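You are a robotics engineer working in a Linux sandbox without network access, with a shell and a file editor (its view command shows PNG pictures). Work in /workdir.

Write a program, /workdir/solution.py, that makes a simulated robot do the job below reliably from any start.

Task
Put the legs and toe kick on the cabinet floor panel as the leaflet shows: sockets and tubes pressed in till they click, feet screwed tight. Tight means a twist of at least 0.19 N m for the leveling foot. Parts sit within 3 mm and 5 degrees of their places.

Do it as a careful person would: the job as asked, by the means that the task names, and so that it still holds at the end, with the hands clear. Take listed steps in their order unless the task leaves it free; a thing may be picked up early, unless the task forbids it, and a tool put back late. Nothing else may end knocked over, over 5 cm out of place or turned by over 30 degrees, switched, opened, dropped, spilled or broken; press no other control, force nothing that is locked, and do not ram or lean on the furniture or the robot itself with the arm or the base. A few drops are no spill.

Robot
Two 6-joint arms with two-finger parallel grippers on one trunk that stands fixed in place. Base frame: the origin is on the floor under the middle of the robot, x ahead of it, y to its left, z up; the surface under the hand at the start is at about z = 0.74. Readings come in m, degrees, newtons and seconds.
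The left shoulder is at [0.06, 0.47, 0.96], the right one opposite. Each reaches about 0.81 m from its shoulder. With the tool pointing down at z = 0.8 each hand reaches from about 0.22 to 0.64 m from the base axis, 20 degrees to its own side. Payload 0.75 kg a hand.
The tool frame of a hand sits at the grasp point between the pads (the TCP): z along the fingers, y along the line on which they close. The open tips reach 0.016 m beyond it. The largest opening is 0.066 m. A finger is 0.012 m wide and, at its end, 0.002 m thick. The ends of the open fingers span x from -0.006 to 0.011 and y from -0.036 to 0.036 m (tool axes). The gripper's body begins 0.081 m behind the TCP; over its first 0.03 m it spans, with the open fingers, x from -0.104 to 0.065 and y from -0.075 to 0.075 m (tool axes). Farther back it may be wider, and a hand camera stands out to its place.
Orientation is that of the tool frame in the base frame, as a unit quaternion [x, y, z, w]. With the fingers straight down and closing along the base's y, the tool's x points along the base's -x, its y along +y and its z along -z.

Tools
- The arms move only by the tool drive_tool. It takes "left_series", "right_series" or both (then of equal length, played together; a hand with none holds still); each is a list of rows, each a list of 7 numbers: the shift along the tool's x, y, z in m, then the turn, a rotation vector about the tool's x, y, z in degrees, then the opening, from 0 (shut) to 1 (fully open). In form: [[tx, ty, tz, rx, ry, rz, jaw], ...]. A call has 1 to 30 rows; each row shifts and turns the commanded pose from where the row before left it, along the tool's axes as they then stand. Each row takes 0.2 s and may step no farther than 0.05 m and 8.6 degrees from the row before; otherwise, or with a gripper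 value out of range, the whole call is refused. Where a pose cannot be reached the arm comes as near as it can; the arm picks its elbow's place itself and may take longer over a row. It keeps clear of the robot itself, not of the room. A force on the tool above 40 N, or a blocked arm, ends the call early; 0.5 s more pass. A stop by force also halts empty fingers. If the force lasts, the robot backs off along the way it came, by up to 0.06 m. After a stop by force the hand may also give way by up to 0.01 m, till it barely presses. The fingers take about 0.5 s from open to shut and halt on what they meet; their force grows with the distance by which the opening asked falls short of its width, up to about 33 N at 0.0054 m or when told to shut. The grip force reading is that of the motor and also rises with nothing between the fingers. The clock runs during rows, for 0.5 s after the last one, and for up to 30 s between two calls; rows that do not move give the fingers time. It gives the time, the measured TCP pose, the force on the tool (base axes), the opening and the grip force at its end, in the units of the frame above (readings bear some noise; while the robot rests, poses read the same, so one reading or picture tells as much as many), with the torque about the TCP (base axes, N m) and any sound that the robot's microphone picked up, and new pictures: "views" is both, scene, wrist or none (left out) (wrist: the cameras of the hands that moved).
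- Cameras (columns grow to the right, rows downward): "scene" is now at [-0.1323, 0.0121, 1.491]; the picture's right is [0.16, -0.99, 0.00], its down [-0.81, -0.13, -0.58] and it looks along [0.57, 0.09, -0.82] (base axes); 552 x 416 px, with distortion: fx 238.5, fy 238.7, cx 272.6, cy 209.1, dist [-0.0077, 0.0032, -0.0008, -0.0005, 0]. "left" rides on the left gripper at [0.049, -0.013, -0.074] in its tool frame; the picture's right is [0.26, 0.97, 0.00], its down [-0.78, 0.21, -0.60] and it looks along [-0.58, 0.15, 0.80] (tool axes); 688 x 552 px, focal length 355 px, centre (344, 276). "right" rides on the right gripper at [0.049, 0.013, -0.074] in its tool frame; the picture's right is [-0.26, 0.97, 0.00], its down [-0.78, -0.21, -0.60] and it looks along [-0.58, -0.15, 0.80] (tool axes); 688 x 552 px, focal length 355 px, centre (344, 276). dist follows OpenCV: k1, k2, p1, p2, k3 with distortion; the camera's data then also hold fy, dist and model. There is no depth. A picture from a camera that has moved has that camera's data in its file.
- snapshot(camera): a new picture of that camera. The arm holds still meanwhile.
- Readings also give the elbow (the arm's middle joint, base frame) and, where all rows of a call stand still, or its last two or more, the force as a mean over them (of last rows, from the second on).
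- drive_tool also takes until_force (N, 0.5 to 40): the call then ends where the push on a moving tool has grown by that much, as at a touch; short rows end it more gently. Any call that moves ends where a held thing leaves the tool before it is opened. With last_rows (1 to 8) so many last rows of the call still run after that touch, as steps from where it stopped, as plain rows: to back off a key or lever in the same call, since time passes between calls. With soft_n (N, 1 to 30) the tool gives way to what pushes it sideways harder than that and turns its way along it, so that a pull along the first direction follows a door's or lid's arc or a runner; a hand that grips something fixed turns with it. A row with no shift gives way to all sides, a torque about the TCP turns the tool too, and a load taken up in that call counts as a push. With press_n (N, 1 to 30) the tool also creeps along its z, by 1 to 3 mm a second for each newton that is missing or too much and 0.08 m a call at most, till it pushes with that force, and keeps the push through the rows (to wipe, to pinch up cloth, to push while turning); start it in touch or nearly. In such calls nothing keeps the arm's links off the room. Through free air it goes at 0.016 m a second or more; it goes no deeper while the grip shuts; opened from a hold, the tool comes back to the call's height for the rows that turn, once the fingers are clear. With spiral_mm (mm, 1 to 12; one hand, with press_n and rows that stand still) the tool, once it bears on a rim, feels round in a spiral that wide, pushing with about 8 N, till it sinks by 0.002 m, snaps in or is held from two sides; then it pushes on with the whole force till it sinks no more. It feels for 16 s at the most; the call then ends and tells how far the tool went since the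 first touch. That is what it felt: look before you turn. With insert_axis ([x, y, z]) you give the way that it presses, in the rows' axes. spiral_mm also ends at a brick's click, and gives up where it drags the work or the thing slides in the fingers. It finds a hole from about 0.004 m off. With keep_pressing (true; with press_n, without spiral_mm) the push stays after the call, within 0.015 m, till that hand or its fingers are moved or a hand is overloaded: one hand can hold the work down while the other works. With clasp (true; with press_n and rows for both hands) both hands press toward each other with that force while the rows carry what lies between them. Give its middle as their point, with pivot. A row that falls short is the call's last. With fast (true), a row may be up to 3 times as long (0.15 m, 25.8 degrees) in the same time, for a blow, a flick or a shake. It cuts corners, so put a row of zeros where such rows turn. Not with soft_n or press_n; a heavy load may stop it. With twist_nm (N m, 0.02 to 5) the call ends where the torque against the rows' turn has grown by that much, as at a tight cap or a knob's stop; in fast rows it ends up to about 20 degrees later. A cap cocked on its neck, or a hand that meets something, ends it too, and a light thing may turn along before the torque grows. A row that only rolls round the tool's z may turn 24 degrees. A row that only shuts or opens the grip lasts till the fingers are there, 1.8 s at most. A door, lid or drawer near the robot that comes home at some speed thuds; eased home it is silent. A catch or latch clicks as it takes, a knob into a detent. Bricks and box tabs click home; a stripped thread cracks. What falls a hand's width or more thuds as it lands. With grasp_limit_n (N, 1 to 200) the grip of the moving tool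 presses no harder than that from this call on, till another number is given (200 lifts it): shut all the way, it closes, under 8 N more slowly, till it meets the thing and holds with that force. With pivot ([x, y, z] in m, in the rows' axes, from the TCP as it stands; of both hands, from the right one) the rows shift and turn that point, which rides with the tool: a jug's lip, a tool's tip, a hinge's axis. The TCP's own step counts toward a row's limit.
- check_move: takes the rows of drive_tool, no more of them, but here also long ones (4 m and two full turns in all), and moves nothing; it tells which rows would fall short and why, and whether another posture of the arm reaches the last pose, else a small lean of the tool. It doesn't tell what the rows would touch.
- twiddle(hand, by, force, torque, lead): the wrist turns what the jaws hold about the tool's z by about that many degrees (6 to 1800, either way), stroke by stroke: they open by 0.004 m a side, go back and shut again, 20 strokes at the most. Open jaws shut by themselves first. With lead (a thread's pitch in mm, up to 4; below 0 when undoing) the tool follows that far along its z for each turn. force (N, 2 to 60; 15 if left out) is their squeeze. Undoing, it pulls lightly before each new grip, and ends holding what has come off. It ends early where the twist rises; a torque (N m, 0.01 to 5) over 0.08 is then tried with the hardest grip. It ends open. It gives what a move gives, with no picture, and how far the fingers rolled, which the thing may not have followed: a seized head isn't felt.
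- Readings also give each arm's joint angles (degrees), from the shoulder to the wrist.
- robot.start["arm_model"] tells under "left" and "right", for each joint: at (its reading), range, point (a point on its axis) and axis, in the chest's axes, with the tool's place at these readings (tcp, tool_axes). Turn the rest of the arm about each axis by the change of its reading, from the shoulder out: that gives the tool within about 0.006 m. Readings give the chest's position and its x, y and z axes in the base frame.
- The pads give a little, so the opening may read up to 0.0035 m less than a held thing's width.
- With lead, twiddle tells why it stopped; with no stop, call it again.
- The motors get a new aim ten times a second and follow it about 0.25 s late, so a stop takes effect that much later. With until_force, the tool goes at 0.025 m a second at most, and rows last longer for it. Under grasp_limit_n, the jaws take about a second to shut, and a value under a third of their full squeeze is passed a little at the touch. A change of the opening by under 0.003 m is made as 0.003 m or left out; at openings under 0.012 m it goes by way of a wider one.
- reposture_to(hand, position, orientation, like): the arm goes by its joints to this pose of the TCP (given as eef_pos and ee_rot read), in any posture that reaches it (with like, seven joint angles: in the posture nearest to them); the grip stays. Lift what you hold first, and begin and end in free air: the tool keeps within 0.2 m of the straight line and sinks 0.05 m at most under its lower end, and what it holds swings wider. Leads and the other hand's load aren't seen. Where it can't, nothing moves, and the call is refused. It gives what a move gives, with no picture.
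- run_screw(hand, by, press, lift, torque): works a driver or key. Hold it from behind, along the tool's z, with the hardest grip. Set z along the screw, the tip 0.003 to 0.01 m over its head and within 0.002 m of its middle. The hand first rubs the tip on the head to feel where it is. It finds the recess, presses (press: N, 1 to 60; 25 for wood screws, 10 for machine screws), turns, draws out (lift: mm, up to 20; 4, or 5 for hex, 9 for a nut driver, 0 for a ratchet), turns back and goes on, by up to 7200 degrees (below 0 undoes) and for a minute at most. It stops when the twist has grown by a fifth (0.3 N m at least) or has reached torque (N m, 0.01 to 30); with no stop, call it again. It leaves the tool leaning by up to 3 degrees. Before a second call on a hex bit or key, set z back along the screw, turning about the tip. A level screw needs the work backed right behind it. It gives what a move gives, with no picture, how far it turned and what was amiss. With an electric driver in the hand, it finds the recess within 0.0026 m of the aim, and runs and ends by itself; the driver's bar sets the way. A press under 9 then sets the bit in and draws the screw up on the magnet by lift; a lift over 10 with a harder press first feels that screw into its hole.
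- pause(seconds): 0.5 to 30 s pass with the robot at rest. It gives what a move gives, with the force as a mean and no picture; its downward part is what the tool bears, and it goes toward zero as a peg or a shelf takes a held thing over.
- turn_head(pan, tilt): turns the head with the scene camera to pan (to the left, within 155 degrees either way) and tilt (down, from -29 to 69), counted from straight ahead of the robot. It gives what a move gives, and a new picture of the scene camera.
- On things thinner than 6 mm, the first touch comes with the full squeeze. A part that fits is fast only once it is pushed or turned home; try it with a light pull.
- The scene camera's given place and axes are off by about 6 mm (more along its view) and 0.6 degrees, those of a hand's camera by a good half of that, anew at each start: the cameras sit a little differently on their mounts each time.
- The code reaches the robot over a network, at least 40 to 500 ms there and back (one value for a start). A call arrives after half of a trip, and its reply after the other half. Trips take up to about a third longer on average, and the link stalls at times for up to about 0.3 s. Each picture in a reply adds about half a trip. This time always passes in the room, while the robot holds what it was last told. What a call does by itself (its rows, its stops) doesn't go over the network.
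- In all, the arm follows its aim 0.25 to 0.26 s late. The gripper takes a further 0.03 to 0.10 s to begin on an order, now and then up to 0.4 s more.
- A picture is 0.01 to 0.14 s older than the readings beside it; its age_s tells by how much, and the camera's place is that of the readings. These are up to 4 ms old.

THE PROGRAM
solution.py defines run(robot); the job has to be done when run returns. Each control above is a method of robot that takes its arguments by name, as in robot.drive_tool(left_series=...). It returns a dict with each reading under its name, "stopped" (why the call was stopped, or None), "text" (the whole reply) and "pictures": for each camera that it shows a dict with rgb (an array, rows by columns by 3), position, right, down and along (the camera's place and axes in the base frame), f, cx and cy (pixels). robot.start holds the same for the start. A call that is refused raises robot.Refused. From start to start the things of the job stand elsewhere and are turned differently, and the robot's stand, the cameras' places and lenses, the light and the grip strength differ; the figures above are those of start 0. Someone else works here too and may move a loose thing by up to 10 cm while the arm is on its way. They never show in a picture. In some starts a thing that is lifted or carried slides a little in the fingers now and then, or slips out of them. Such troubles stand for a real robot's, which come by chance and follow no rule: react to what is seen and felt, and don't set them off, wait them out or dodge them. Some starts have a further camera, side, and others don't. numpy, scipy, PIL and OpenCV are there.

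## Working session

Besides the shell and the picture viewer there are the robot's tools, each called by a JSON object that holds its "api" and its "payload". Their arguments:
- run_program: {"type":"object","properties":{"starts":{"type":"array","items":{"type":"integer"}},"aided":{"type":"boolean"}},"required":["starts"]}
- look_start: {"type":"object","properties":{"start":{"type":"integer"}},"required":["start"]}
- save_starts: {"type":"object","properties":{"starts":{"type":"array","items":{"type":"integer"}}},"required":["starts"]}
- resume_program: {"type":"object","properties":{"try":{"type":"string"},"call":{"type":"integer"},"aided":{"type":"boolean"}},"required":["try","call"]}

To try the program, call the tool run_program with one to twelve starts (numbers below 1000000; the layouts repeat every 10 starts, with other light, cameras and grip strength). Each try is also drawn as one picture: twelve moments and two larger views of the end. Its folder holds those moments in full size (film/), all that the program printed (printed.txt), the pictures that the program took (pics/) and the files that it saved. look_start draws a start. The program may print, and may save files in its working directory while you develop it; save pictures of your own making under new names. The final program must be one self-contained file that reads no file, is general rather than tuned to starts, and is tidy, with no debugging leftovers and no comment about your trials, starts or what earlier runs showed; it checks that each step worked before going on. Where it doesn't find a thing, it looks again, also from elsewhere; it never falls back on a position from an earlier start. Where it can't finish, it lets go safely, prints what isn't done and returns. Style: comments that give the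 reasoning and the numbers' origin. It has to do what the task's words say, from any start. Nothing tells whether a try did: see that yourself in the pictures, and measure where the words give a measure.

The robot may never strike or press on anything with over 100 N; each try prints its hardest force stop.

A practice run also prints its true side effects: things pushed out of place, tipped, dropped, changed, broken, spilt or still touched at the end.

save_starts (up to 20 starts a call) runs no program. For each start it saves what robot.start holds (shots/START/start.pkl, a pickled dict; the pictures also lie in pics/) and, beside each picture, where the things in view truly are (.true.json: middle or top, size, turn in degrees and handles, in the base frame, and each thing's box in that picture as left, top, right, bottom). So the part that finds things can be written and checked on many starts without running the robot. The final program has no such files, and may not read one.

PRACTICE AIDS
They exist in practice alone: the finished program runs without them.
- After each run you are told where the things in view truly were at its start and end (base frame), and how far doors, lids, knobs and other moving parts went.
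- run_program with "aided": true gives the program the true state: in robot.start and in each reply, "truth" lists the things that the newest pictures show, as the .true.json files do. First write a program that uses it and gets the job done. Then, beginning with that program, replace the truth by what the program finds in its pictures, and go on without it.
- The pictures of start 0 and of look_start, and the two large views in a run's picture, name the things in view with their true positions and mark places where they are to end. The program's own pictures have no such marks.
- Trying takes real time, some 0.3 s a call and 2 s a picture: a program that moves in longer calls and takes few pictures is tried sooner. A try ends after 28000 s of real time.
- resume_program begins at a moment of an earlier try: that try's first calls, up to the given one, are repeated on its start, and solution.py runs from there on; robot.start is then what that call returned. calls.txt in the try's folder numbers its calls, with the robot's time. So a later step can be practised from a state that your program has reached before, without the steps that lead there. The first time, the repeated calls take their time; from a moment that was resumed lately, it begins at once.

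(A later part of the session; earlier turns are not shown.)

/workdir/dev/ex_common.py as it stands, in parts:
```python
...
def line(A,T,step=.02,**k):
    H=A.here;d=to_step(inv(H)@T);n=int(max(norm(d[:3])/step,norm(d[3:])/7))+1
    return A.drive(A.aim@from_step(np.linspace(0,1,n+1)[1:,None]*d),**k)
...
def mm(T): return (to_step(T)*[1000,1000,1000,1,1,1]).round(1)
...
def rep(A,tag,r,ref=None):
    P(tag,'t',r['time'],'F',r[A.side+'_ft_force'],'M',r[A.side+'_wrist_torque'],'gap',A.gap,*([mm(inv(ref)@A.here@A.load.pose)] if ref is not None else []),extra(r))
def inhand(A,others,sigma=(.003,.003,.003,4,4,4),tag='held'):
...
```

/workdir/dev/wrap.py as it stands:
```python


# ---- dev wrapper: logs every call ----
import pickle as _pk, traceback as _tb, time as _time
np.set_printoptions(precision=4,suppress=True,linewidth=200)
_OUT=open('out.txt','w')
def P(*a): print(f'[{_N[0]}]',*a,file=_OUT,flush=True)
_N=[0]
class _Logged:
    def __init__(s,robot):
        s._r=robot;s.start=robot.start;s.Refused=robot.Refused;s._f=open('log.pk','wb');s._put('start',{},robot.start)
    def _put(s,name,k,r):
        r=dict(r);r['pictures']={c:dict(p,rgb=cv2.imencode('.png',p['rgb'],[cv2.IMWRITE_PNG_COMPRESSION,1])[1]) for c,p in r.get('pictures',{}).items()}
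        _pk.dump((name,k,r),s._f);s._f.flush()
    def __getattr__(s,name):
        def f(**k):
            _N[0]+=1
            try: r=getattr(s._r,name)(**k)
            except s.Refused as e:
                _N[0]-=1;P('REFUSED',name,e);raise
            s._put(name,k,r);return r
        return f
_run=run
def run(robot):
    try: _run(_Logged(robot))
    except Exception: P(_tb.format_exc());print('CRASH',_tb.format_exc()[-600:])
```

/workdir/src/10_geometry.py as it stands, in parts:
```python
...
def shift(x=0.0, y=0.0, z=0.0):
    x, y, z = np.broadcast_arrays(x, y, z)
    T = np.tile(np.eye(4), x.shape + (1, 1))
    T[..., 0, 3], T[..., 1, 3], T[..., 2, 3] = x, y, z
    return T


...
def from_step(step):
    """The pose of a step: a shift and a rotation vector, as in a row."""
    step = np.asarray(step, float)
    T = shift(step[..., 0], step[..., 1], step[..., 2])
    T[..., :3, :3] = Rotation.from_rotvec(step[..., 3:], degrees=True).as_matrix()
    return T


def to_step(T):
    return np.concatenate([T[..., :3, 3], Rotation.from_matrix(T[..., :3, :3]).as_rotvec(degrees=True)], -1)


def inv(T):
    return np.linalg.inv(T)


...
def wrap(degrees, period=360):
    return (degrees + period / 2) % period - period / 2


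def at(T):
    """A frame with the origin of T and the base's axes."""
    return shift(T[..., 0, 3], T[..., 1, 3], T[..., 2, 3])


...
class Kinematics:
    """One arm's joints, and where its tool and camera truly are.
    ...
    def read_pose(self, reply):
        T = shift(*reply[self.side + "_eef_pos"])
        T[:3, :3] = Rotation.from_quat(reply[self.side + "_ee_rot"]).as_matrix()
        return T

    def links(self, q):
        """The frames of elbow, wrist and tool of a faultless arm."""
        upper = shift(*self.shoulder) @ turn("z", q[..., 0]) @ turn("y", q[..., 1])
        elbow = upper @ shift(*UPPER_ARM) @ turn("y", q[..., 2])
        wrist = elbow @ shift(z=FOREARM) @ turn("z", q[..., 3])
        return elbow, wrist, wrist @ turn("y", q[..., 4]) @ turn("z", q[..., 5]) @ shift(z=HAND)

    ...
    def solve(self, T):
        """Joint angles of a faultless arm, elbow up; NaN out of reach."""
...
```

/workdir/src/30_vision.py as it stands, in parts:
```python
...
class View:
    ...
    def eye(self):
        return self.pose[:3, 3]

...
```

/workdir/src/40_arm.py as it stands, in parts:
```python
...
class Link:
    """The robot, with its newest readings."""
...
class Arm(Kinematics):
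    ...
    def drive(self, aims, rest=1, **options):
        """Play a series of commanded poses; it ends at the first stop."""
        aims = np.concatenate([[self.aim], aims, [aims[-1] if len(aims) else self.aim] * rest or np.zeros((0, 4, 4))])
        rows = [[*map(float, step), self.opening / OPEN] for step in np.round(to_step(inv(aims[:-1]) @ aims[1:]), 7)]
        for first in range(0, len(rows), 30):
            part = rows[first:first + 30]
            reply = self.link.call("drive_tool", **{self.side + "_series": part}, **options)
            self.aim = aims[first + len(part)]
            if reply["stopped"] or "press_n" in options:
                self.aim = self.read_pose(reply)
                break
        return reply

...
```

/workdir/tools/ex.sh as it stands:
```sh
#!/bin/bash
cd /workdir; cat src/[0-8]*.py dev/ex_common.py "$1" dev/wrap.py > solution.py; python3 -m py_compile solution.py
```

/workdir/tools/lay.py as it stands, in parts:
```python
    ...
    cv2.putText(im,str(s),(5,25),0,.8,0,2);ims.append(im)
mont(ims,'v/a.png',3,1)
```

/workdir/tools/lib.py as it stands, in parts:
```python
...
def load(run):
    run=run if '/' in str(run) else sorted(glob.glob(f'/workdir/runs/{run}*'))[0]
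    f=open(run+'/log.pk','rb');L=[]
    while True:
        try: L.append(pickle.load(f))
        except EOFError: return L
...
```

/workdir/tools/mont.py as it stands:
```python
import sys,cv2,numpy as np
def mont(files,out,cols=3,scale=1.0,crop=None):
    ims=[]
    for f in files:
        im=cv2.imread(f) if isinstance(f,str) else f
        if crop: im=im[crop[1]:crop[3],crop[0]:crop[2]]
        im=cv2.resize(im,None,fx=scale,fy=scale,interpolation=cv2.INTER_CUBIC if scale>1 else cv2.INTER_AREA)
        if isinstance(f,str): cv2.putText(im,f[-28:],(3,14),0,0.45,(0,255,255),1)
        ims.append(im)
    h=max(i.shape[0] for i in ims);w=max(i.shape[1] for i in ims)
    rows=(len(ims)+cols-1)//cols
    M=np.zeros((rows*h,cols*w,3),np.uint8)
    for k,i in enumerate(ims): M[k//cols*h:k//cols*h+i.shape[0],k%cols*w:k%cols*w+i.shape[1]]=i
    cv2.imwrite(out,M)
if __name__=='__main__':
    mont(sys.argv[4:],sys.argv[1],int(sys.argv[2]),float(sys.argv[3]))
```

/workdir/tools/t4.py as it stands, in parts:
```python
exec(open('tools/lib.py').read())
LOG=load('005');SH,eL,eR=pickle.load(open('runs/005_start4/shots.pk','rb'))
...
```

View /workdir/v/a.png

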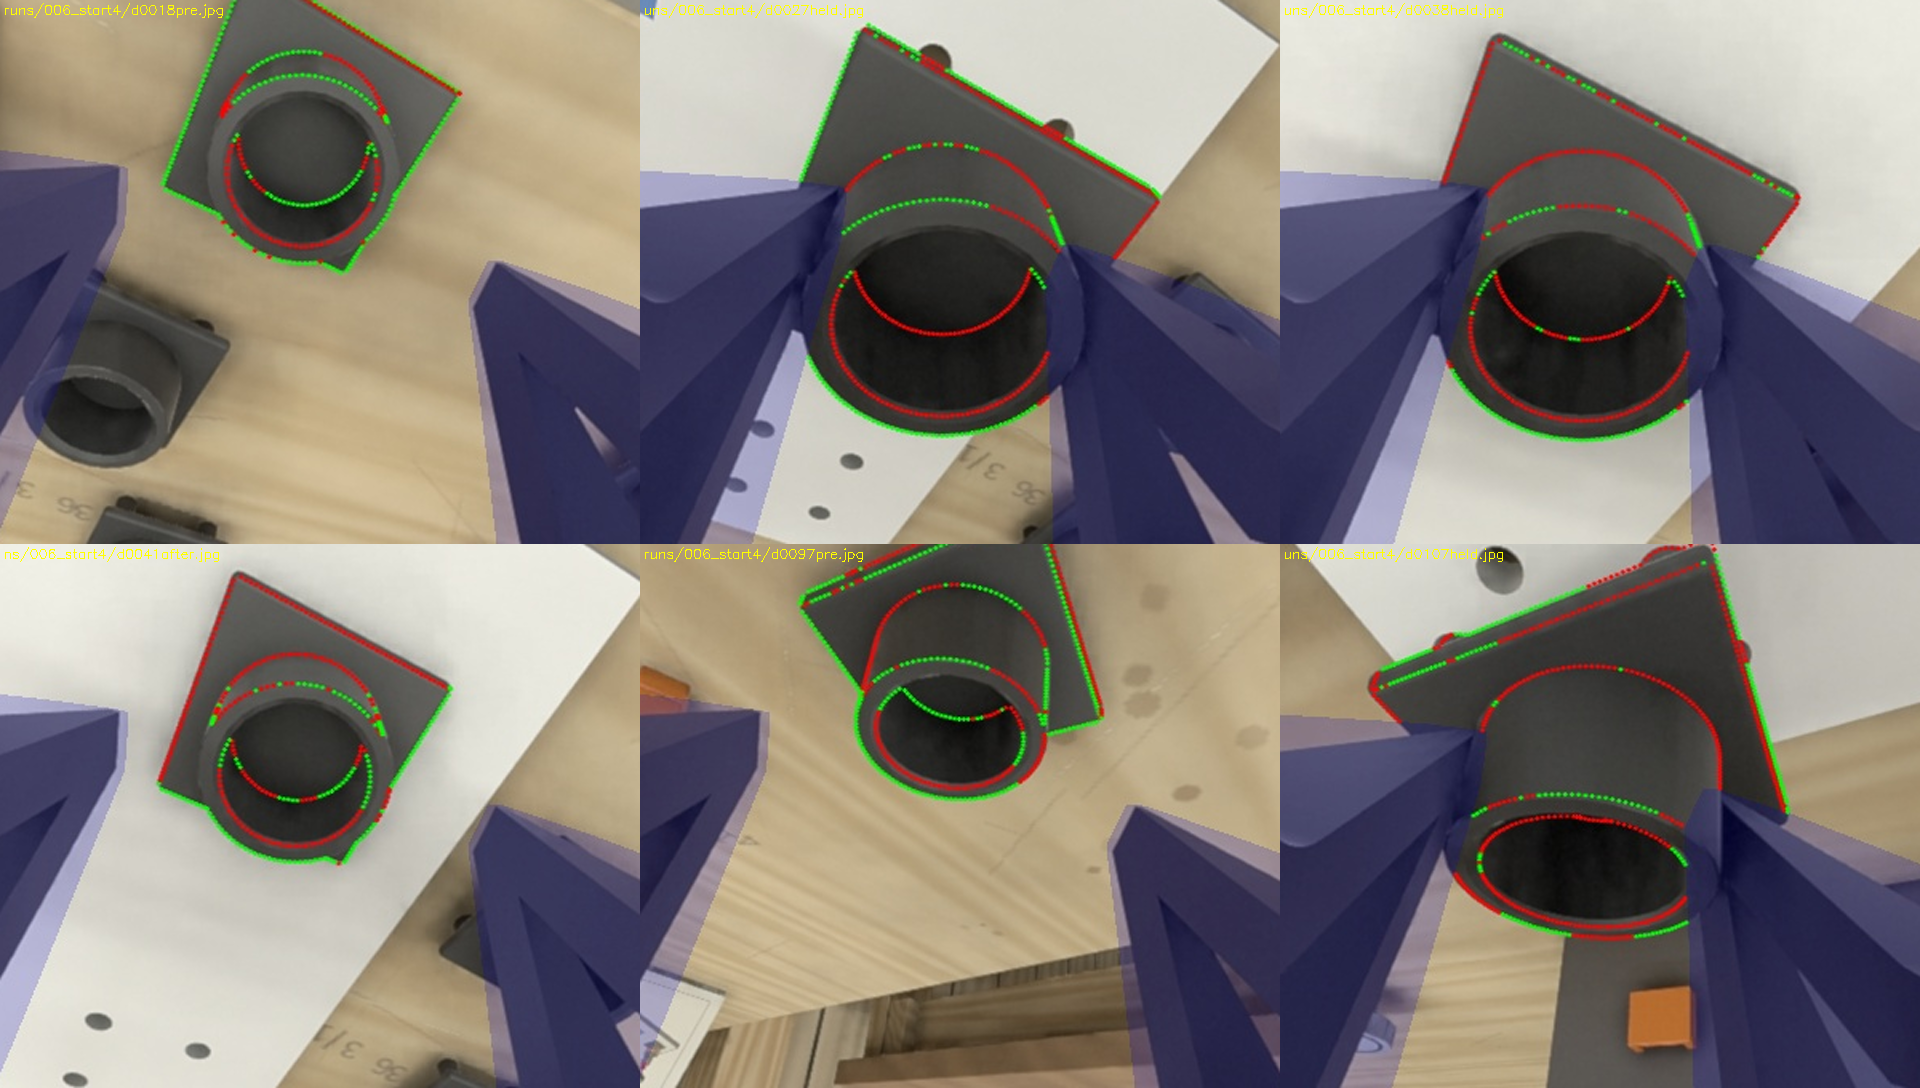

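```bash
cd /workdir
cat > tools/stiff.py <<'E'
exec(open('tools/lib.py').read())
def jac(K,q):
    T=K.links(q)[2];return np.array([np.r_[(K.links(q+d*1e-4)[2]-T)[:3,3],np.radians(to_step(K.links(q+d*1e-4)[2]@inv(T))[3:])]/np.radians(1e-4) for d in np.eye(6)]).T
X=[];Y=[];Q=[]
for run in('005','006'):
  L=load(run)
  for side in('left','right'):
    K=Kinematics(side,L[0][2]);aim=K.read_pose(L[0][2]);first=True
    for name,k,r in L[1:]:
        if name!='drive_tool' or side+'_series' not in k: continue
        for row in k[side+'_series']: aim=aim@from_step(row[:6])
        if r['stopped'] or 'press_n' in k: aim=K.read_pose(r);continue
        q=K.solve(K.read_pose(r));qa=K.solve(aim)
        if not np.isfinite(qa).all(): continue
        X.append(wrap(qa-q));Y.append(jac(K,q).T@np.r_[r[side+'_ft_force'],r[side+'_wrist_torque']]);Q.append(q)
X,Y,Q=map(np.array,(X,Y,Q));fore=np.sin(np.radians(Q[:,1]+Q[:,2]));up=np.sin(np.radians(Q[:,1]+11.3))
import matplotlib;matplotlib.use('Agg');import matplotlib.pyplot as plt
f,a=plt.subplots(2,3,figsize=(15,8))
for j in range(6):
    A=np.c_[np.radians(X[:,j]),np.ones(len(X)),fore,up];c=np.linalg.lstsq(A,Y[:,j],rcond=None)[0];print(j,c,np.std(A@c-Y[:,j]));a.flat[j].scatter(X[:,j],Y[:,j],c=np.arange(len(X)),s=8)
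plt.savefig('v/a.png',dpi=80)
E
python3 tools/stiff.py
```

```text
Traceback (most recent call last):
  File "/workdir/tools/stiff.py", line 17, in <module>
    import matplotlib;matplotlib.use('Agg');import matplotlib.pyplot as plt
    ^^^^^^^^^^^^^^^^^
ModuleNotFoundError: No module named 'matplotlib'
```

```bash
cd /workdir && cat >> tools/lib.py <<'E'
def scatter(x,y,title='',size=(480,360),line=False,im=None,lim=None,col=(200,0,0)):
    if im is None: im=np.full((size[1],size[0],3),255,np.uint8)
    x0,x1,y0,y1=lim or (np.nanmin(x),np.nanmax(x),np.nanmin(y),np.nanmax(y));p=lambda a,b:(int(20+(a-x0)/(x1-x0+1e-12)*(size[0]-40)),int(size[1]-20-(b-y0)/(y1-y0+1e-12)*(size[1]-50)))
    cv2.line(im,p(x0,0),p(x1,0),(200,)*3);cv2.line(im,p(0,y0),p(0,y1),(200,)*3)
    for a,b in zip(x,y):
        if np.isfinite(a+b): cv2.circle(im,p(a,b),2,col,-1)
    cv2.putText(im,f'{title} x {x0:.3g}..{x1:.3g} y {y0:.3g}..{y1:.3g}',(5,15),0,.5,0,1);return im
E
python3 - <<'E'
s=open('/workdir/tools/stiff.py').read()
s=s.replace("import matplotlib;matplotlib.use('Agg');import matplotlib.pyplot as plt\nf,a=plt.subplots(2,3,figsize=(15,8))","ims=[]").replace("a.flat[j].scatter(X[:,j],Y[:,j],c=np.arange(len(X)),s=8)","ims.append(scatter(X[:,j],Y[:,j],str(j)))").replace("plt.savefig('v/a.png',dpi=80)","mont(ims,'v/a.png',3,1)")
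open('/workdir/tools/stiff.py','w').write(s)
E
python3 tools/stiff.py
```

```text
0 [-12.7261   0.2765  -0.2132  -0.1518] 0.27908486794496457
1 [-20.0723  -1.6644   1.9562  -1.0079] 1.4844005622250953
2 [-32.9971  -1.6113   1.11     0.8992] 1.0929758478796219
3 [-2.1136  0.2006 -0.1598 -0.0978] 0.3085582131103641
4 [-2.8998  0.0281 -0.2486  0.3565] 0.6183736313635911
5 [-0.3317 -0.0157  0.0168 -0.0102] 0.05351098340176005
```

View /workdir/v/a.png

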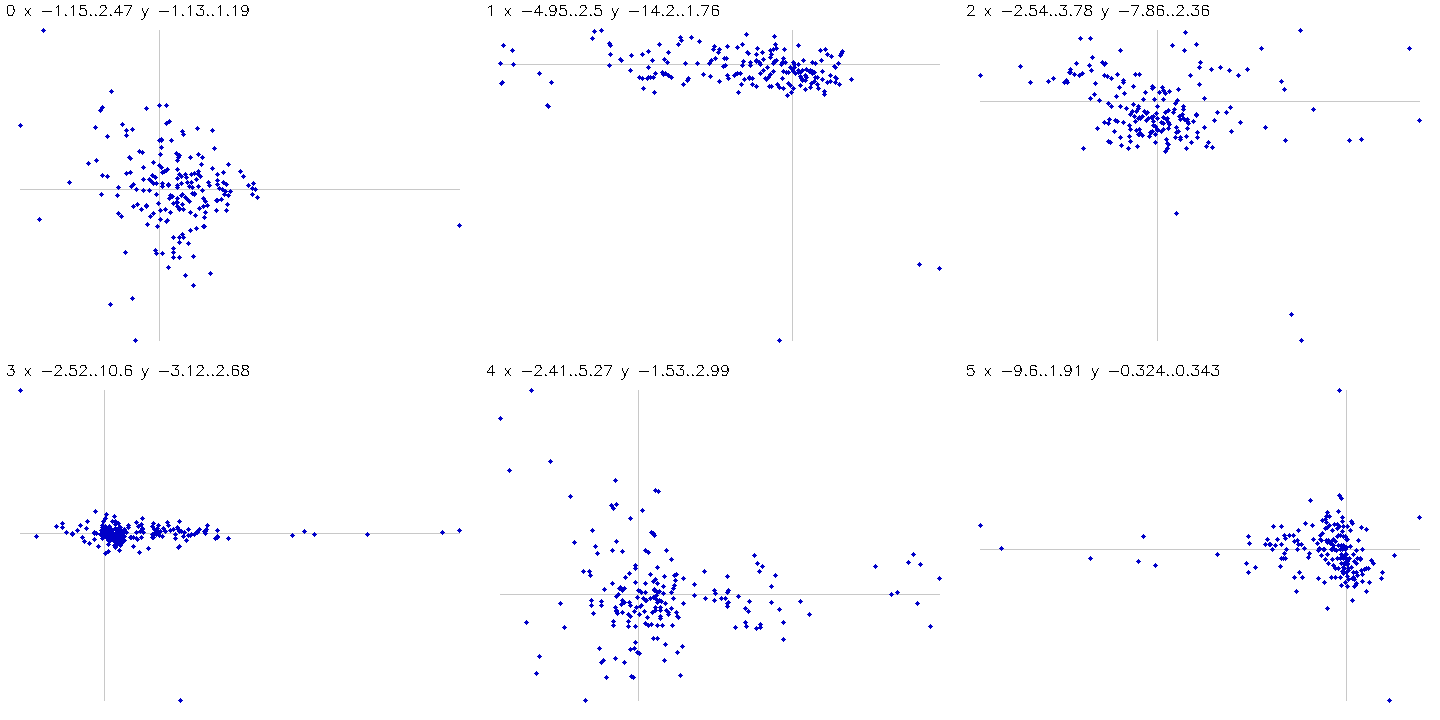

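```bash
cd /workdir && cat > tools/aim.py <<'E'
exec(open('tools/lib.py').read())
L=load(sys.argv[1]);side=sys.argv[2]
K=Kinematics(side,L[0][2]);aim=K.read_pose(L[0][2]);prev=aim
for n,(name,k,r) in enumerate(L[:int(sys.argv[4])]):
    if name!='drive_tool' or side+'_series' not in k: continue
    alt=prev
    for row in k[side+'_series']: aim=aim@from_step(row[:6]);alt=alt@from_step(row[:6])
    H=K.read_pose(r);f=lambda a:(to_step(inv(at(H))@a@inv(H)@at(H))*[1000,1000,1000,1,1,1]).round(1)
    if n>=int(sys.argv[3]): print(n,len(k[side+'_series']),f(aim),f(alt),r[side+'_ft_force'],r['text'].split('head pan')[1].split(']',1)[1].strip()[:60])
    prev=H
    if r['stopped'] or 'press_n' in k: aim=H
E
python3 tools/aim.py 006 left 0 62
```

```text
2 8 [-1.  -0.6  3.5  0.2 -0.8 -0.2] [-1.  -0.6  3.5  0.2 -0.8 -0.2] [5.3, -3.4, -0.2] 
4 6 [-0.4  4.3  1.7  0.5 -0.5  0.2] [ 0.1  4.5 -0.8  0.3  0.2  0.5] [2.8, -2.4, 0.3] 
6 8 [ 3.  -1.7 -0.8  0.3 -0.1  0.1] [ 3.  -5.9 -1.5 -0.2  0.5 -0.1] [-1.8, 4.3, 0.5] 
8 7 [ 2.9 -0.2 -0.5  0.3 -0.3 -0.2] [-0.   1.2  0.1 -0.1 -0.2 -0.3] [-7.1, 5.6, -1.3] 
10 10 [-0.5  1.7  5.4  0.5 -1.  -0. ] [-4.   1.9  5.2  0.2 -0.8  0.2] [6.2, -0.2, -0.9] 
12 5 [-1.4  0.5  2.   0.8 -0.3 -0. ] [-1.1 -1.3 -4.   0.4  0.7  0. ] [-7.1, 0.9, -1.0] 
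14 11 [ 0.1 -0.6 -1.2  0.5 -0.1 -0.3] [ 1.4 -1.1 -2.2 -0.3  0.2 -0.3] [3.8, -0.5, -0.1] 
16 13 [ 0.4  5.8  0.   1.3  0.4 -0.3] [-0.7  5.9 -0.5  0.8  0.5 -0. ] [0.2, 0.3, 2.0] 
17 3 [-1.4  5.4 -1.4  1.3  0.5  0. ] [-1.6 -1.1 -1.5  0.1  0.2  0.3] [0.9, 0.7, 1.5] 
19 3 [-1.6  3.8 -0.9  1.2  0.2 -0.1] [-0.1 -2.   0.5 -0.1 -0.4 -0.1] [-0.3, 0.9, 2.2] 
20 3 [-1.2  4.8 -0.7  1.2  0.3 -0.1] [ 0.4  1.   0.3 -0.   0.1 -0.1] [1.6, 0.6, 2.0] 
21 4 [-3.8  6.  -0.2  1.1  0.5 -0. ] [-2.4  0.6  0.5 -0.   0.2  0.1] [0.3, 0.2, 1.8] 
22 3 [-3.5  6.8  0.9  1.1  0.4  0.1] [ 0.3  0.8  1.1 -0.1 -0.1  0.1] [2.4, 0.2, 1.1] 
23 3 [-2.   6.8  0.9  1.1  0.1  0.1] [ 1.5 -0.   0.   0.  -0.3 -0. ] [1.6, 0.0, 1.0] 
24 5 [ 3.8  6.4  7.1  1.3 -1.1 -0.1] [ 5.7  1.2  6.2  0.2 -1.1 -0.1] [-0.8, 0.2, -3.3] 
26 11 [ 2.7  5.1 -2.4  1.   0.3 -0.2] [-1.1 -1.5 -7.5 -0.3  1.3 -0.2] [0.6, -0.4, 2.3] 
28 6 [ 0.9  6.  -2.1  1.2  0.1  0.3] [-1.6  0.1  0.1  0.2 -0.2  0.5] [0.8, -0.3, 2.0] 
29 3 [ 0.1  5.  -1.7  1.1  0.1  0.2] [-0.8 -1.   0.5 -0.   0.  -0.1] [0.6, -0.4, 0.9] 
30 3 [-0.6  4.1 -1.   1.1  0.1  0.1] [-0.7 -1.   0.6 -0.  -0.  -0. ] [1.8, 0.5, 0.6] 
31 3 [-0.4  4.  -0.3  1.  -0.1  0. ] [ 0.2 -0.1  0.7 -0.1 -0.2 -0.1] [1.9, -0.2, -0.5] 
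32 3 [ 0.7  3.8  0.3  0.8 -0.4 -0.2] [ 1.  -0.2  0.6 -0.2 -0.4 -0.2] [1.4, 0.9, -0.8] 
33 3 [ 1.6  3.6  0.9  0.7 -0.7 -0.3] [ 0.9 -0.2  0.6 -0.1 -0.3 -0.1] [0.6, 0.8, -0.1] 
34 3 [ 1.7  3.6  0.9  0.7 -0.7 -0.3] [ 0.1  0.   0.  -0.  -0.  -0. ] [1.2, -0.6, -1.0] 
35 10 [ 0.9  3.2 13.3  1.6  0.7  1.5] [-0.8 -0.4 12.4  0.9  1.5  1.8] [-1.7, -0.2, 6.5] stopped in row 10 (left hand): it sank and bears again, or i
36 10 [-0.3 -0.   3.1 -0.   0.2  0.2] [-0.3 -0.   3.1 -0.   0.2  0.2] [-6.9, 2.1, 18.8] heard: snap
37 10 [-0.1  0.   0.2 -0.   0.1 -0. ] [-0.1  0.   0.2 -0.   0.1 -0. ] [-9.8, 3.7, 29.1] 
39 3 [-0.   1.9 -0.6  0.1  0.2  0.2] [-0.   1.9 -0.6  0.1  0.2  0.2] [1.6, -0.3, 0.5] 
40 5 [ 5.  -0.1 15.5 -0.3 -1.2 -0.1] [ 4.7 -1.9 16.1 -0.4 -1.4 -0.3] [0.0, 0.0, -3.5] 
42 9 [-0.6  1.4  6.3  0.2 -0.  -0.3] [-5.4  1.5 -9.4  0.5  1.2 -0.2] [0.7, -0.2, 1.5] 
43 3 [-1.4  2.4  6.   0.3  0.2 -0.5] [-0.8  0.9 -0.3  0.   0.2 -0.3] [0.1, -0.8, 1.9] 
45 3 [-0.8  2.4  9.1  0.4  0.1 -0.4] [ 0.7 -0.1  3.2  0.1 -0.2  0.1] [0.0, -0.2, 1.5] 
46 4 [-1.5  2.4  5.1  0.5 -0.1 -0.1] [-0.7 -0.2 -4.   0.1 -0.2  0.3] [0.4, -0.1, 1.6] 
47 3 [-2.5  1.9  5.2  0.3  0.5 -0.1] [-1.  -0.6  0.  -0.2  0.6  0. ] [0.3, -0.3, 1.8] 
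48 3 [-2.1  1.4  6.1  0.3  0.5 -0.2] [ 0.4 -0.4  1.  -0.   0.  -0.2] [0.5, -0.2, 1.9] 
49 3 [-1.   1.3  6.6  0.3  0.  -0.1] [ 1.1 -0.1  0.5 -0.  -0.5  0.1] [-2.1, 0.2, 3.7] 
50 6 [ 4.5  0.9 17.4  0.2 -1.4 -0.2] [ 5.4 -0.1 10.8 -0.  -1.5 -0.1] [1.0, 1.2, -2.5] 
52 11 [ 0.2  0.2  5.3  0.  -0.2 -0.1] [ -4.4  -0.3 -14.6  -0.2   1.2   0.1] [1.2, -1.0, 2.2] 
54 6 [-0.5 -2.1  7.3 -0.  -0.1 -0.2] [-0.9 -2.3  1.9 -0.1  0.1 -0.1] [-0.9, 0.6, 1.5] 
55 3 [ 0.6 -2.7  9.4 -0.  -0.5 -0.2] [ 1.2 -0.6  2.1 -0.  -0.4 -0. ] [-1.7, 0.5, 0.7] 
56 3 [ 1.  -1.6 11.1  0.1 -0.7 -0.4] [ 0.4  1.1  1.7  0.1 -0.2 -0.2] [-0.5, 1.2, 0.3] 
57 3 [ 1.5 -0.6 12.8  0.3 -0.9 -0.6] [ 0.5  0.9  1.7  0.2 -0.1 -0.2] [0.6, -0.2, -0.3] 
58 3 [ 2.2 -1.5 14.6 -0.1 -1.1 -0.1] [ 0.7 -0.9  1.7 -0.4 -0.2  0.5] [3.9, -0.2, -1.4] 
59 3 [ 3.5 -1.6 16.5 -0.3 -1.6 -0. ] [ 1.3 -0.1  1.9 -0.2 -0.5  0.1] [1.6, -0.6, -1.0] 
60 3 [ 3.5 -1.6 16.3 -0.3 -1.6 -0. ] [-0.   0.  -0.2 -0.  -0.  -0. ] [0.7, -0.3, -1.7] 
61 10 [-2.5  0.  19.7  0.1  0.2 -0. ] [-6.   1.6  3.4  0.5  1.7 -0. ] [-3.1, 0.4, 12.4] 
```

```bash
cd /workdir && cat > tools/stiff.py <<'E'
exec(open('tools/lib.py').read())
def jac(K,q):
    T=K.links(q)[2];return np.array([np.r_[(K.links(q+d*1e-4)[2]-T)[:3,3],np.radians(to_step(K.links(q+d*1e-4)[2]@inv(T))[3:])]/np.radians(1e-4) for d in np.eye(6)]).T
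X=[];Y=[]
for run in sys.argv[1:]:
  L=load(run)
  for side in('left','right'):
    K=Kinematics(side,L[0][2]);aim=K.read_pose(L[0][2]);last=None
    for name,k,r in L[1:]:
        if name!='drive_tool' or side+'_series' not in k: continue
        a0=aim
        for row in k[side+'_series']: aim=aim@from_step(row[:6])
        if r['stopped'] or 'press_n' in k: aim=K.read_pose(r);last=None;continue
        q=K.solve(K.read_pose(r));qa=K.solve(aim)
        now=wrap(qa-q),jac(K,q).T@np.r_[r[side+'_ft_force'],r[side+'_wrist_torque']],q
        if last and np.isfinite(qa).all() and np.abs(q-last[2]).max()<15: X.append(now[0]-last[0]);Y.append(now[1]-last[1])
        last=now
X,Y=map(np.array,(X,Y));ims=[]
for j in range(6):
    x=np.radians(X[:,j]);ok=np.isfinite(x);x=x[ok];y=Y[ok,j];c=x@y/(x@x);print(j,round(c,1),round(y@y/(x@y),1),np.std(c*x-y).round(2));ims.append(scatter(X[:,j],Y[:,j],str(j)))
mont(ims,'v/a.png',3,1)
E
python3 tools/stiff.py 005 006
```

```text
0 -35.6 -407.4 0.31
1 -87.1 -166.5 1.12
2 -44.0 -351.4 0.9
3 -0.3 -346.0 0.12
4 -8.0 -507.8 0.58
5 -0.2 -58.6 0.04
```

View /workdir/v/a.png

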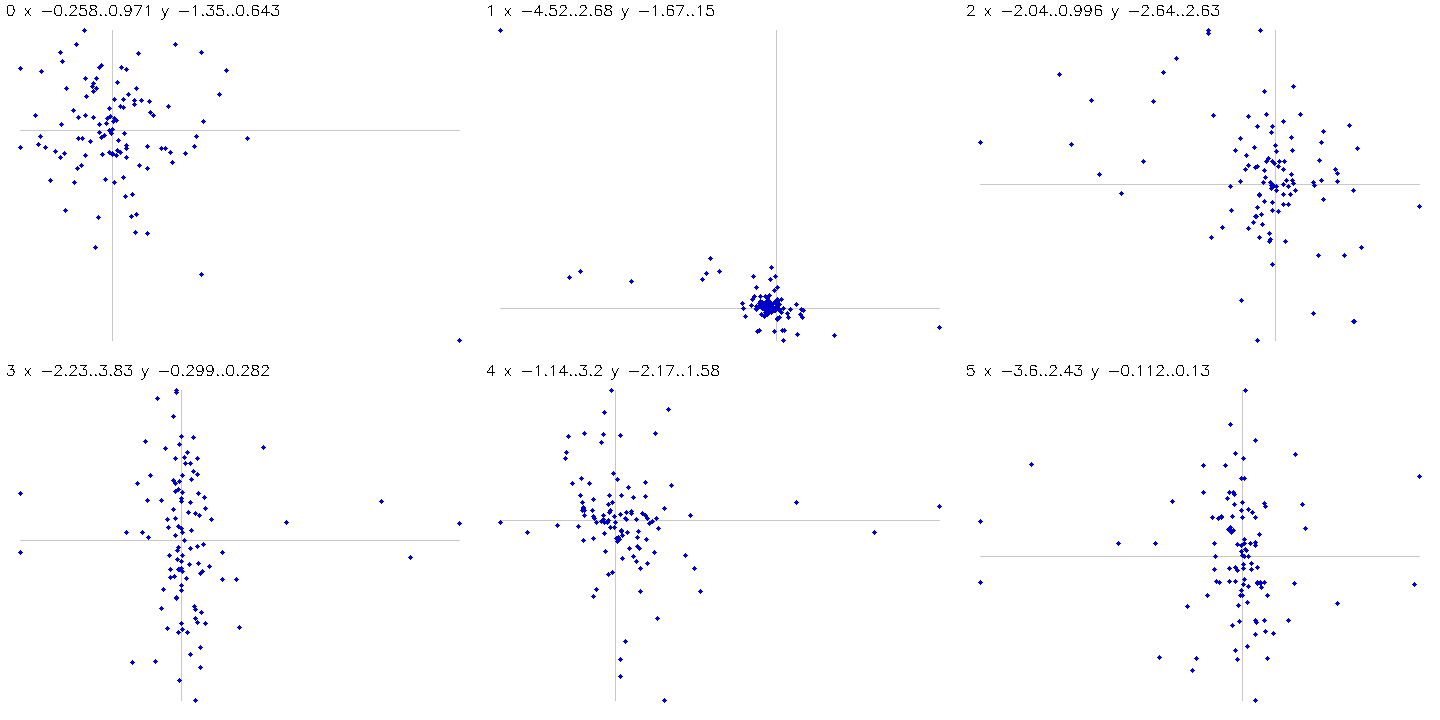

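```bash
cd /workdir && cat >> dev/ex_common.py <<'E'
def resumed(robot,run):
    import glob
    d=sorted(glob.glob(f'/workdir/runs/{run}*'))[0];s=_pk.load(open(d+'/log.pk','rb'))[2];now=robot.start;robot.start=s
    link=Link(robot);L,R=Arm('left',link),Arm('right',link);link.readings.update(now);L.errors,R.errors=_pk.load(open(d+'/state.pk','rb'))[:2]
    for A in(L,R): A.aim=A.read_pose(now)
    return link,L,R
def jac(K,q):
    T=K.links(q)[2];return np.array([np.r_[(K.links(q+d*1e-4)[2]-T)[:3,3],np.radians(to_step(K.links(q+d*1e-4)[2]@inv(T))[3:])]/np.radians(1e-4) for d in np.eye(6)]).T
E
cat > dev/ex3.py <<'E'
def run(robot):
    P(list(robot.start));link,L,R=resumed(robot,'006');A=L;A.opening=0
    def go(q,tag):
        r=A.drive(A.links(np.linspace(A.solve(A.aim),q,4)[1:])[2],rest=5);m=A.solve(A.read_pose(r));t=jac(A,m).T@np.r_[r['left_ft_force'],r['left_wrist_torque']]
        P(tag,'dq',(q-m).round(2),'tau',t.round(2),'F',r['left_ft_force'],r['left_wrist_torque'],mm(inv(at(H))@A.read_pose(r)@inv(H)@at(H)),r['stopped'])
    H=A.aim;q0=A.solve(H);go(q0,'0')
    for z in(.004,.008,.012,.016,.02): go(A.solve(shift(z=-z)@H),'z%g'%z)
    q1=A.solve(shift(z=-.012)@H);go(q1,'base')
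    for j,a in enumerate([1.5,1,1,3,2,4]):
        for s in(.5,1,0,-.5,-1,0): go(q1+np.eye(6)[j]*a*s,'j%d %+.1f'%(j,a*s))
    go(q0,'0')
E
tools/ex.sh dev/ex3.py
```

```text
(no output)
```

{"api": "resume_program", "payload": {"try": "006_start4", "call": 35, "aided": true}}

```text
start 4: the program ran to its end; ended at 169 s after 44 calls; force stops 4, the hardest at 44 N; side effects: plinth socket is still touched; picture: runs/007_start4/film.png
truly, at the start (base frame, m): cabinet floor panel middle [0.419, 0.224, 0.749], turned -91.0 degrees; toe kick clip middle [0.584, 0.487, 0.757], turned 70.0 degrees; toe kick clip middle [0.476, 0.654, 0.757], turned -71.0 degrees; toe kick board middle [0.659, 0.174, 0.789], turned 88.0 degrees; leg socket middle [0.294, 0.499, 0.759], turned 173.0 degrees; leg tube middle [0.317, -0.077, 0.755], turned 1.0 degrees; leveling foot middle [0.438, -0.028, 0.757], turned 90.0 degrees; leg socket middle [0.385, 0.468, 0.759], turned 170.0 degrees; leg tube middle [0.567, -0.157, 0.755], turned 52.0 degrees; leveling foot middle [0.375, -0.191, 0.757], turned -173.0 degrees; leg socket middle [0.492, 0.5, 0.759], turned 173.0 degrees; leg tube middle [0.398, -0.106, 0.755], turned 71.0 degrees; leveling foot middle [0.574, -0.244, 0.757], turned -3.0 degrees; leg socket middle [0.367, 0.686, 0.759], turned 164.0 degrees; leg tube middle [0.391, -0.293, 0.755], turned -84.0 degrees; leveling foot middle [0.673, -0.181, 0.757], turned 78.0 degrees
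truly, at the end (base frame, m): cabinet floor panel middle [0.419, 0.224, 0.749], turned -91.0 degrees; toe kick clip middle [0.584, 0.487, 0.757], turned 70.0 degrees; toe kick clip middle [0.476, 0.654, 0.757], turned -71.0 degrees; toe kick board middle [0.659, 0.174, 0.789], turned 88.0 degrees; leg socket middle [0.356, 0.361, 0.767], turned 179.0 degrees; leg tube middle [0.317, -0.077, 0.755], turned 1.0 degrees; leveling foot middle [0.438, -0.028, 0.757], turned 90.0 degrees; leg socket middle [0.385, 0.468, 0.759], turned 170.0 degrees; leg tube middle [0.567, -0.157, 0.755], turned 52.0 degrees; leveling foot middle [0.375, -0.191, 0.757], turned -173.0 degrees; leg socket middle [0.492, 0.5, 0.759], turned 173.0 degrees; leg tube middle [0.398, -0.106, 0.755], turned 71.0 degrees; leveling foot middle [0.574, -0.244, 0.757], turned -3.0 degrees; leg socket middle [0.367, 0.686, 0.759], turned 164.0 degrees; leg tube middle [0.391, -0.293, 0.755], turned -84.0 degrees; leveling foot middle [0.673, -0.181, 0.757], turned 78.0 degrees
```

```bash
cd /workdir && cat runs/007_start4/out.txt | cut -c1-260
```

```text
[0] ['stopped', 'text', 'time', 'left_eef_pos', 'left_ee_rot', 'left_ft_force', 'left_mean force', 'left_wrist_torque', 'left_finger_gap', 'left_grasp_force', 'left_joint angles', 'left_elbow', 'right_eef_pos', 'right_ee_rot', 'right_ft_force', 'right_mean for
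[1] 0 dq [0. 0. 0. 0. 0. 0.] tau [-0.31 -0.9  -0.48 -0.12  0.13 -0.04] F [-0.2, -1.1, 3.3] [0.13, 0.13, 0.04] [-0.  0. -0. -0. -0. -0.] None
[2] z0.004 dq [-0.01  0.67  0.07 -0.01 -0.75  0.01] tau [ 0.3  -3.49 -0.14  0.12  1.19 -0.  ] F [-4.0, 2.5, 14.6] [0.11, 0.25, 0.0] [ 0.1  0.  -0.1 -0.  -0.  -0. ] None
[3] z0.008 dq [ 0.04  0.94  0.13 -0.02 -1.06  0.06] tau [ 0.41 -4.6  -0.08  0.24  1.49  0.01] F [-5.6, 3.5, 19.0] [0.22, 0.14, -0.01] [ 0.2 -0.3 -2.5 -0.  -0.  -0. ] None
[4] z0.012 dq [ 0.14  1.59  0.06 -0.2  -1.44  0.09] tau [ 0.14 -6.56 -1.05  0.19  1.63  0.08] F [-5.8, 2.9, 25.7] [0.21, 0.31, -0.08] [ 0.4 -0.6 -3.1  0.  -0.2 -0.2] None
[5] z0.016 dq [ 0.17  2.38  0.03 -0.21 -2.19  0.14] tau [-0.41 -0.96 -0.01 -0.05  0.17  0.15] F [-1.8, -0.2, 3.5] [-0.19, -0.09, -0.15] [ 0.1 -0.7 -2.9  0.  -0.2 -0.2] stopped in row 7 (left hand): the force on the tool passed its limit at 40 N (the readings a
[6] z0.02 dq [ 0.24  3.19 -0.12 -0.4  -2.65  0.36] tau [-0.23 -1.84 -1.05 -0.14  0.03 -0.07] F [0.0, -1.0, 6.0] [0.07, 0.09, 0.07] [ 0.1 -0.7 -2.9  0.  -0.5 -0.2] stopped in row 5 (left hand): the force on the tool passed its limit at 44 N (the readings are fr
[7] base dq [ 0.21  1.69 -0.12 -0.37 -1.15  0.29] tau [-0.22 -5.94 -0.33  0.12  2.2  -0.15] F [-6.9, 1.3, 25.6] [0.94, 0.57, 0.15] [ 0.3 -0.6 -3.1  0.  -0.5 -0.2] None
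[8] j0 +0.8 dq [ 0.9   1.64 -0.03 -0.28 -1.3   0.17] tau [-0.81 -5.92  0.24  0.16  2.48  0.02] F [-8.9, 0.6, 26.3] [1.0, 0.49, -0.02] [ 0.4 -0.5 -3.1  0.  -0.3 -0.2] None
[9] j0 +1.5 dq [ 1.47  1.64 -0.03  0.18 -1.31 -0.4 ] tau [-1.79 -5.54 -0.54 -0.09  1.97  0.09] F [-7.2, -3.1, 23.6] [1.04, 0.53, -0.09] [ 0.4 -0.4 -3.1 -0.2 -0.2 -0.2] None
[10] j0 +0.0 dq [ 0.17  1.64 -0.02 -0.28 -1.3   0.19] tau [-0.02 -5.81  0.71  0.3   2.44  0.18] F [-9.4, 4.0, 25.7] [0.31, 0.35, -0.18] [ 0.4 -0.6 -3.1  0.  -0.3 -0.2] None
[11] j0 -0.8 dq [-0.58  1.64 -0.02 -0.28 -1.3   0.19] tau [ 0.18 -5.8   1.13  0.17  2.69 -0.12] F [-10.6, 4.1, 26.4] [0.58, 0.27, 0.12] [ 0.4 -0.6 -3.1  0.  -0.3 -0.2] None
[12] j0 -1.5 dq [-1.32  1.62  0.01 -0.28 -1.31  0.2 ] tau [ 1.4  -6.43  0.57  0.46  2.51 -0.17] F [-8.8, 7.4, 27.9] [0.44, 0.26, 0.17] [ 0.5 -0.7 -3.1  0.  -0.3 -0.2] None
[13] j0 +0.0 dq [ 0.16  1.63 -0.   -0.28 -1.31  0.18] tau [-0.34 -6.96 -0.16  0.2   2.55  0.  ] F [-8.8, 2.1, 29.8] [0.82, 0.55, 0.0] [ 0.5 -0.6 -3.1  0.  -0.3 -0.2] None
[14] j1 +0.5 dq [ 0.16  2.1   0.02 -0.28 -1.3   0.17] tau [-0.28 -7.63  0.38  0.05  2.54  0.11] F [-11.9, 3.8, 31.7] [0.07, 0.07, -0.11] [ 0.6 -0.6 -3.2  0.  -0.3 -0.2] None
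[15] j1 +1.0 dq [ 0.16  2.62  0.05 -0.2  -1.45  0.11] tau [-0.17 -1.75 -0.15 -0.16  0.34  0.03] F [-2.4, 0.4, 6.5] [-0.28, -0.04, -0.03] [ 0.3 -0.7 -3.   0.  -0.2 -0.2] stopped in row 8 (left hand): the force on the tool passed its limit at 40 N (the readings 
[16] j1 +0.0 dq [ 0.14  1.61 -0.01 -0.28 -1.29  0.05] tau [-0.37 -7.18 -0.29  0.15  2.76 -0.15] F [-8.6, 1.4, 31.2] [1.16, 0.74, 0.15] [ 0.5 -0.5 -3.2  0.  -0.3 -0.3] None
[17] j1 -0.5 dq [ 0.16  1.13 -0.   -0.28 -1.31  0.06] tau [-0.47 -5.42 -0.42  0.1   1.88  0.1 ] F [-6.1, 1.0, 22.9] [0.49, 0.56, -0.1] [ 0.5 -0.6 -3.1  0.  -0.3 -0.3] None
[18] j1 -1.0 dq [ 0.2   0.7  -0.1  -0.37 -1.18  0.17] tau [-0.13 -3.62  0.31  0.31  1.99  0.02] F [-4.8, 1.4, 17.6] [0.92, 0.75, -0.02] [ 0.4 -0.6 -3.   0.  -0.5 -0.3] None
[19] j1 +0.0 dq [ 0.19  1.67 -0.08 -0.37 -1.17  0.17] tau [-0.21 -5.89 -0.25  0.26  2.2   0.02] F [-6.9, 1.9, 25.4] [0.81, 0.57, -0.02] [ 0.5 -0.6 -3.1  0.  -0.5 -0.3] None
[20] j2 +0.5 dq [ 0.21  1.71  0.33 -0.46 -1.02  0.25] tau [-0.18 -7.55 -1.46  0.25  2.04  0.04] F [-5.9, 1.7, 30.3] [0.76, 0.66, -0.04] [ 0.5 -0.5 -3.1  0.  -0.6 -0.3] None
[21] j2 +1.0 dq [ 0.24  1.76  0.75 -0.54 -0.88  0.47] tau [-0.06 -8.7  -3.32  0.44  1.59 -0.01] F [-2.1, 0.5, 32.8] [1.25, 0.86, 0.02] [ 0.5 -0.5 -3.1  0.1 -0.7 -0.2] None
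[22] j2 +0.0 dq [ 0.22  1.68 -0.14 -0.46 -1.02  0.26] tau [-0.18 -7.81 -0.12  0.38  2.86  0.09] F [-9.8, 3.3, 33.5] [0.88, 0.6, -0.09] [ 0.6 -0.6 -3.2  0.  -0.6 -0.3] None
[23] j2 -0.5 dq [ 0.17  1.6  -0.45 -0.28 -1.33  0.07] tau [ 0.08 -5.95  1.86  0.24  2.61  0.23] F [-13.4, 6.0, 26.4] [-0.2, -0.23, -0.23] [ 0.7 -0.7 -3.1  0.  -0.3 -0.3] None
[24] j2 -1.0 dq [ 0.17  1.58 -0.95 -0.28 -1.31  0.07] tau [-0.1  -5.15  3.03  0.27  3.37  0.11] F [-15.1, 5.6, 26.2] [0.35, 0.07, -0.11] [ 0.7 -0.7 -3.2  0.  -0.3 -0.3] None
[25] j2 +0.0 dq [ 0.15  1.6   0.04 -0.28 -1.33  0.05] tau [-0.53 -6.35 -0.55  0.24  2.1   0.11] F [-7.1, 1.2, 26.5] [0.75, 0.49, -0.11] [ 0.7 -0.6 -3.1  0.  -0.3 -0.3] None
[26] j3 +1.5 dq [ 0.25  1.61 -0.01  0.94 -1.23  0.26] tau [-0.14 -7.61 -0.97 -0.53  2.23 -0.4 ] F [-7.9, 1.1, 30.9] [0.23, 0.68, 0.4] [ 0.7 -0.6 -3.2  0.2 -0.4 -0.5] None
[27] j3 +3.0 dq [ 0.41  1.59 -0.01  1.97 -1.2   0.7 ] tau [-1.11 -6.52 -0.47 -1.48  1.96 -0.82] F [-9.6, -3.0, 26.6] [-0.07, 0.47, 0.82] [ 0.7 -0.6 -3.3  0.4 -0.5 -0.6] None
[28] j3 +0.0 dq [ 0.26  1.67 -0.09 -0.65 -1.11  0.23] tau [-0.57 -7.08 -0.81  0.23  2.48 -0.02] F [-7.1, 0.6, 30.1] [1.18, 0.8, 0.03] [ 0.7 -0.5 -3.1  0.2 -0.6 -0.6] None
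[29] j3 -1.5 dq [ 0.1   1.69 -0.08 -1.68 -1.14 -0.21] tau [ 0.04 -6.19  0.08  0.98  2.33  0.45] F [-7.7, 4.5, 26.7] [0.96, 0.32, -0.45] [ 0.7 -0.5 -3.  -0.1 -0.5 -0.5] None
[30] j3 -3.0 dq [-0.32  1.72 -0.09 -2.05 -1.15 -1.34] tau [ 0.67 -6.97 -1.1   1.94  2.32  0.93] F [-3.7, 6.8, 29.4] [1.49, 0.8, -0.94] [ 0.8 -0.4 -2.8 -0.7 -0.3 -0.2] None
[31] j3 +0.0 dq [ 0.11  1.68 -0.08 -0.18 -1.14 -0.07] tau [-0.43 -6.09  0.86  0.17  2.64  0.16] F [-10.6, 3.0, 27.2] [0.4, 0.38, -0.16] [ 0.7 -0.6 -3.  -0.1 -0.5 -0.3] None
[32] j4 +1.0 dq [ 0.09  1.65 -0.02 -0.09 -0.27 -0.17] tau [ 0.09 -4.94 -0.58  0.35  1.22  0.09] F [-5.1, 2.5, 19.3] [0.41, -0.02, -0.09] [ 0.6 -0.6 -3.  -0.1 -0.4 -0.3] None
[33] j4 +2.0 dq [ 0.14  1.59  0.11 -0.2   0.52 -0.02] tau [-0.7  -5.53 -2.42 -0.    0.28  0.13] F [-2.0, -1.2, 18.4] [0.17, -0.06, -0.13] [ 0.6 -0.7 -3.   0.  -0.2 -0.3] None
[34] j4 +0.0 dq [ 0.11  1.53  0.14 -0.2  -1.46 -0.05] tau [-0.39 -7.   -1.42  0.29  2.17  0.02] F [-5.0, 0.6, 28.9] [1.11, 0.89, -0.02] [ 0.8 -0.6 -3.2  0.  -0.2 -0.3] None
[35] j4 -1.0 dq [ 0.23  1.59  0.04 -0.56 -2.25  0.37] tau [-0.28 -8.06 -0.25  0.43  3.53 -0.01] F [-8.9, 2.3, 36.4] [1.52, 1.31, 0.01] [ 0.9 -0.6 -3.2  0.2 -0.4 -0.3] None
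[36] j4 -2.0 dq [ 0.23  1.73 -0.13 -0.46 -3.08  0.28] tau [-0.28 -2.34 -0.92 -0.11  0.12 -0.01] F [-1.3, -0.5, 7.8] [-0.03, -0.07, 0.01] [ 0.6 -0.7 -2.9  0.  -0.6 -0.3] stopped in row 4 (left hand): the force on the tool passed its limit at 42 N (the readings 
[37] j4 +0.0 dq [ 0.14  1.7  -0.14 -0.26 -0.99  0.02] tau [-0.34 -6.06  0.85  0.23  2.81  0.02] F [-10.3, 2.7, 27.7] [0.82, 0.5, -0.02] [ 0.8 -0.6 -3.1 -0.1 -0.6 -0.3] None
[38] j5 +2.0 dq [-0.1   1.66 -0.04  0.3  -1.17  1.09] tau [-0.21 -6.47  0.71 -0.53  2.7  -0.61] F [-11.3, 1.4, 28.6] [0.63, 0.34, 0.61] [ 0.9 -0.4 -3.  -0.3 -0.4 -0.6] None
[39] j5 +4.0 dq [-0.2   1.65 -0.01  0.66 -1.36  0.85] tau [-0.17 -6.73  0.71 -0.63  2.7  -0.67] F [-11.8, 1.5, 29.4] [0.53, 0.26, 0.67] [ 0.4 -0.4 -3.  -0.4 -0.2 -2.4] None
[40] j5 +0.0 dq [ 0.17  1.63 -0.04 -0.27 -1.28 -1.77] tau [-0.68 -7.09 -0.12  0.57  2.46  0.57] F [-9.1, 3.0, 29.9] [0.44, 0.46, -0.57] [ 0.3 -0.6 -3.2  0.  -0.3 -2.2] None
[41] j5 -2.0 dq [ 0.48  1.56  0.05 -1.12 -1.38 -2.3 ] tau [-0.86 -6.54  0.09  1.19  2.27  1.22] F [-8.6, 4.4, 27.5] [0.21, 0.33, -1.22] [ 0.4 -0.7 -3.3  0.5 -0.4 -1.7] None
[42] j5 -4.0 dq [ 0.52  1.61 -0.   -1.21 -1.27 -3.72] tau [-0.78 -6.63  0.47  1.94  2.51  1.65] F [-9.2, 6.3, 28.5] [0.59, 0.19, -1.64] [ 0.5 -0.8 -3.2  0.5 -0.5 -1.3] None
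[43] j5 +0.0 dq [ 0.32  1.6   0.01 -0.74 -1.29 -0.55] tau [-0.57 -7.3  -0.38  0.53  2.44  0.39] F [-8.7, 2.6, 30.5] [0.68, 0.46, -0.39] [ 0.6 -0.6 -3.2  0.3 -0.4 -1.5] None
[44] 0 dq [ 0.33 -0.44 -0.16 -0.45  0.61 -0.56] tau [-0.82  1.45 -0.25  0.19 -0.76  0.45] F [2.0, -2.0, -6.9] [-0.18, -0.2, -0.45] [-0.8 -0.7 -2.9  0.2 -0.1 -1.3] None
```

```bash
cd /workdir
python3 - <<'E'
import sys;sys.path.insert(0,'tools');from mont import mont
mont([f'shots/{s}/pics/000_scene.png' for s in (0,1,2,3,5,6,7,8,9,10,13,17)],'v/a.png',4,1.1,crop=(60,60,480,340))
E
```

```text
(no output)
```

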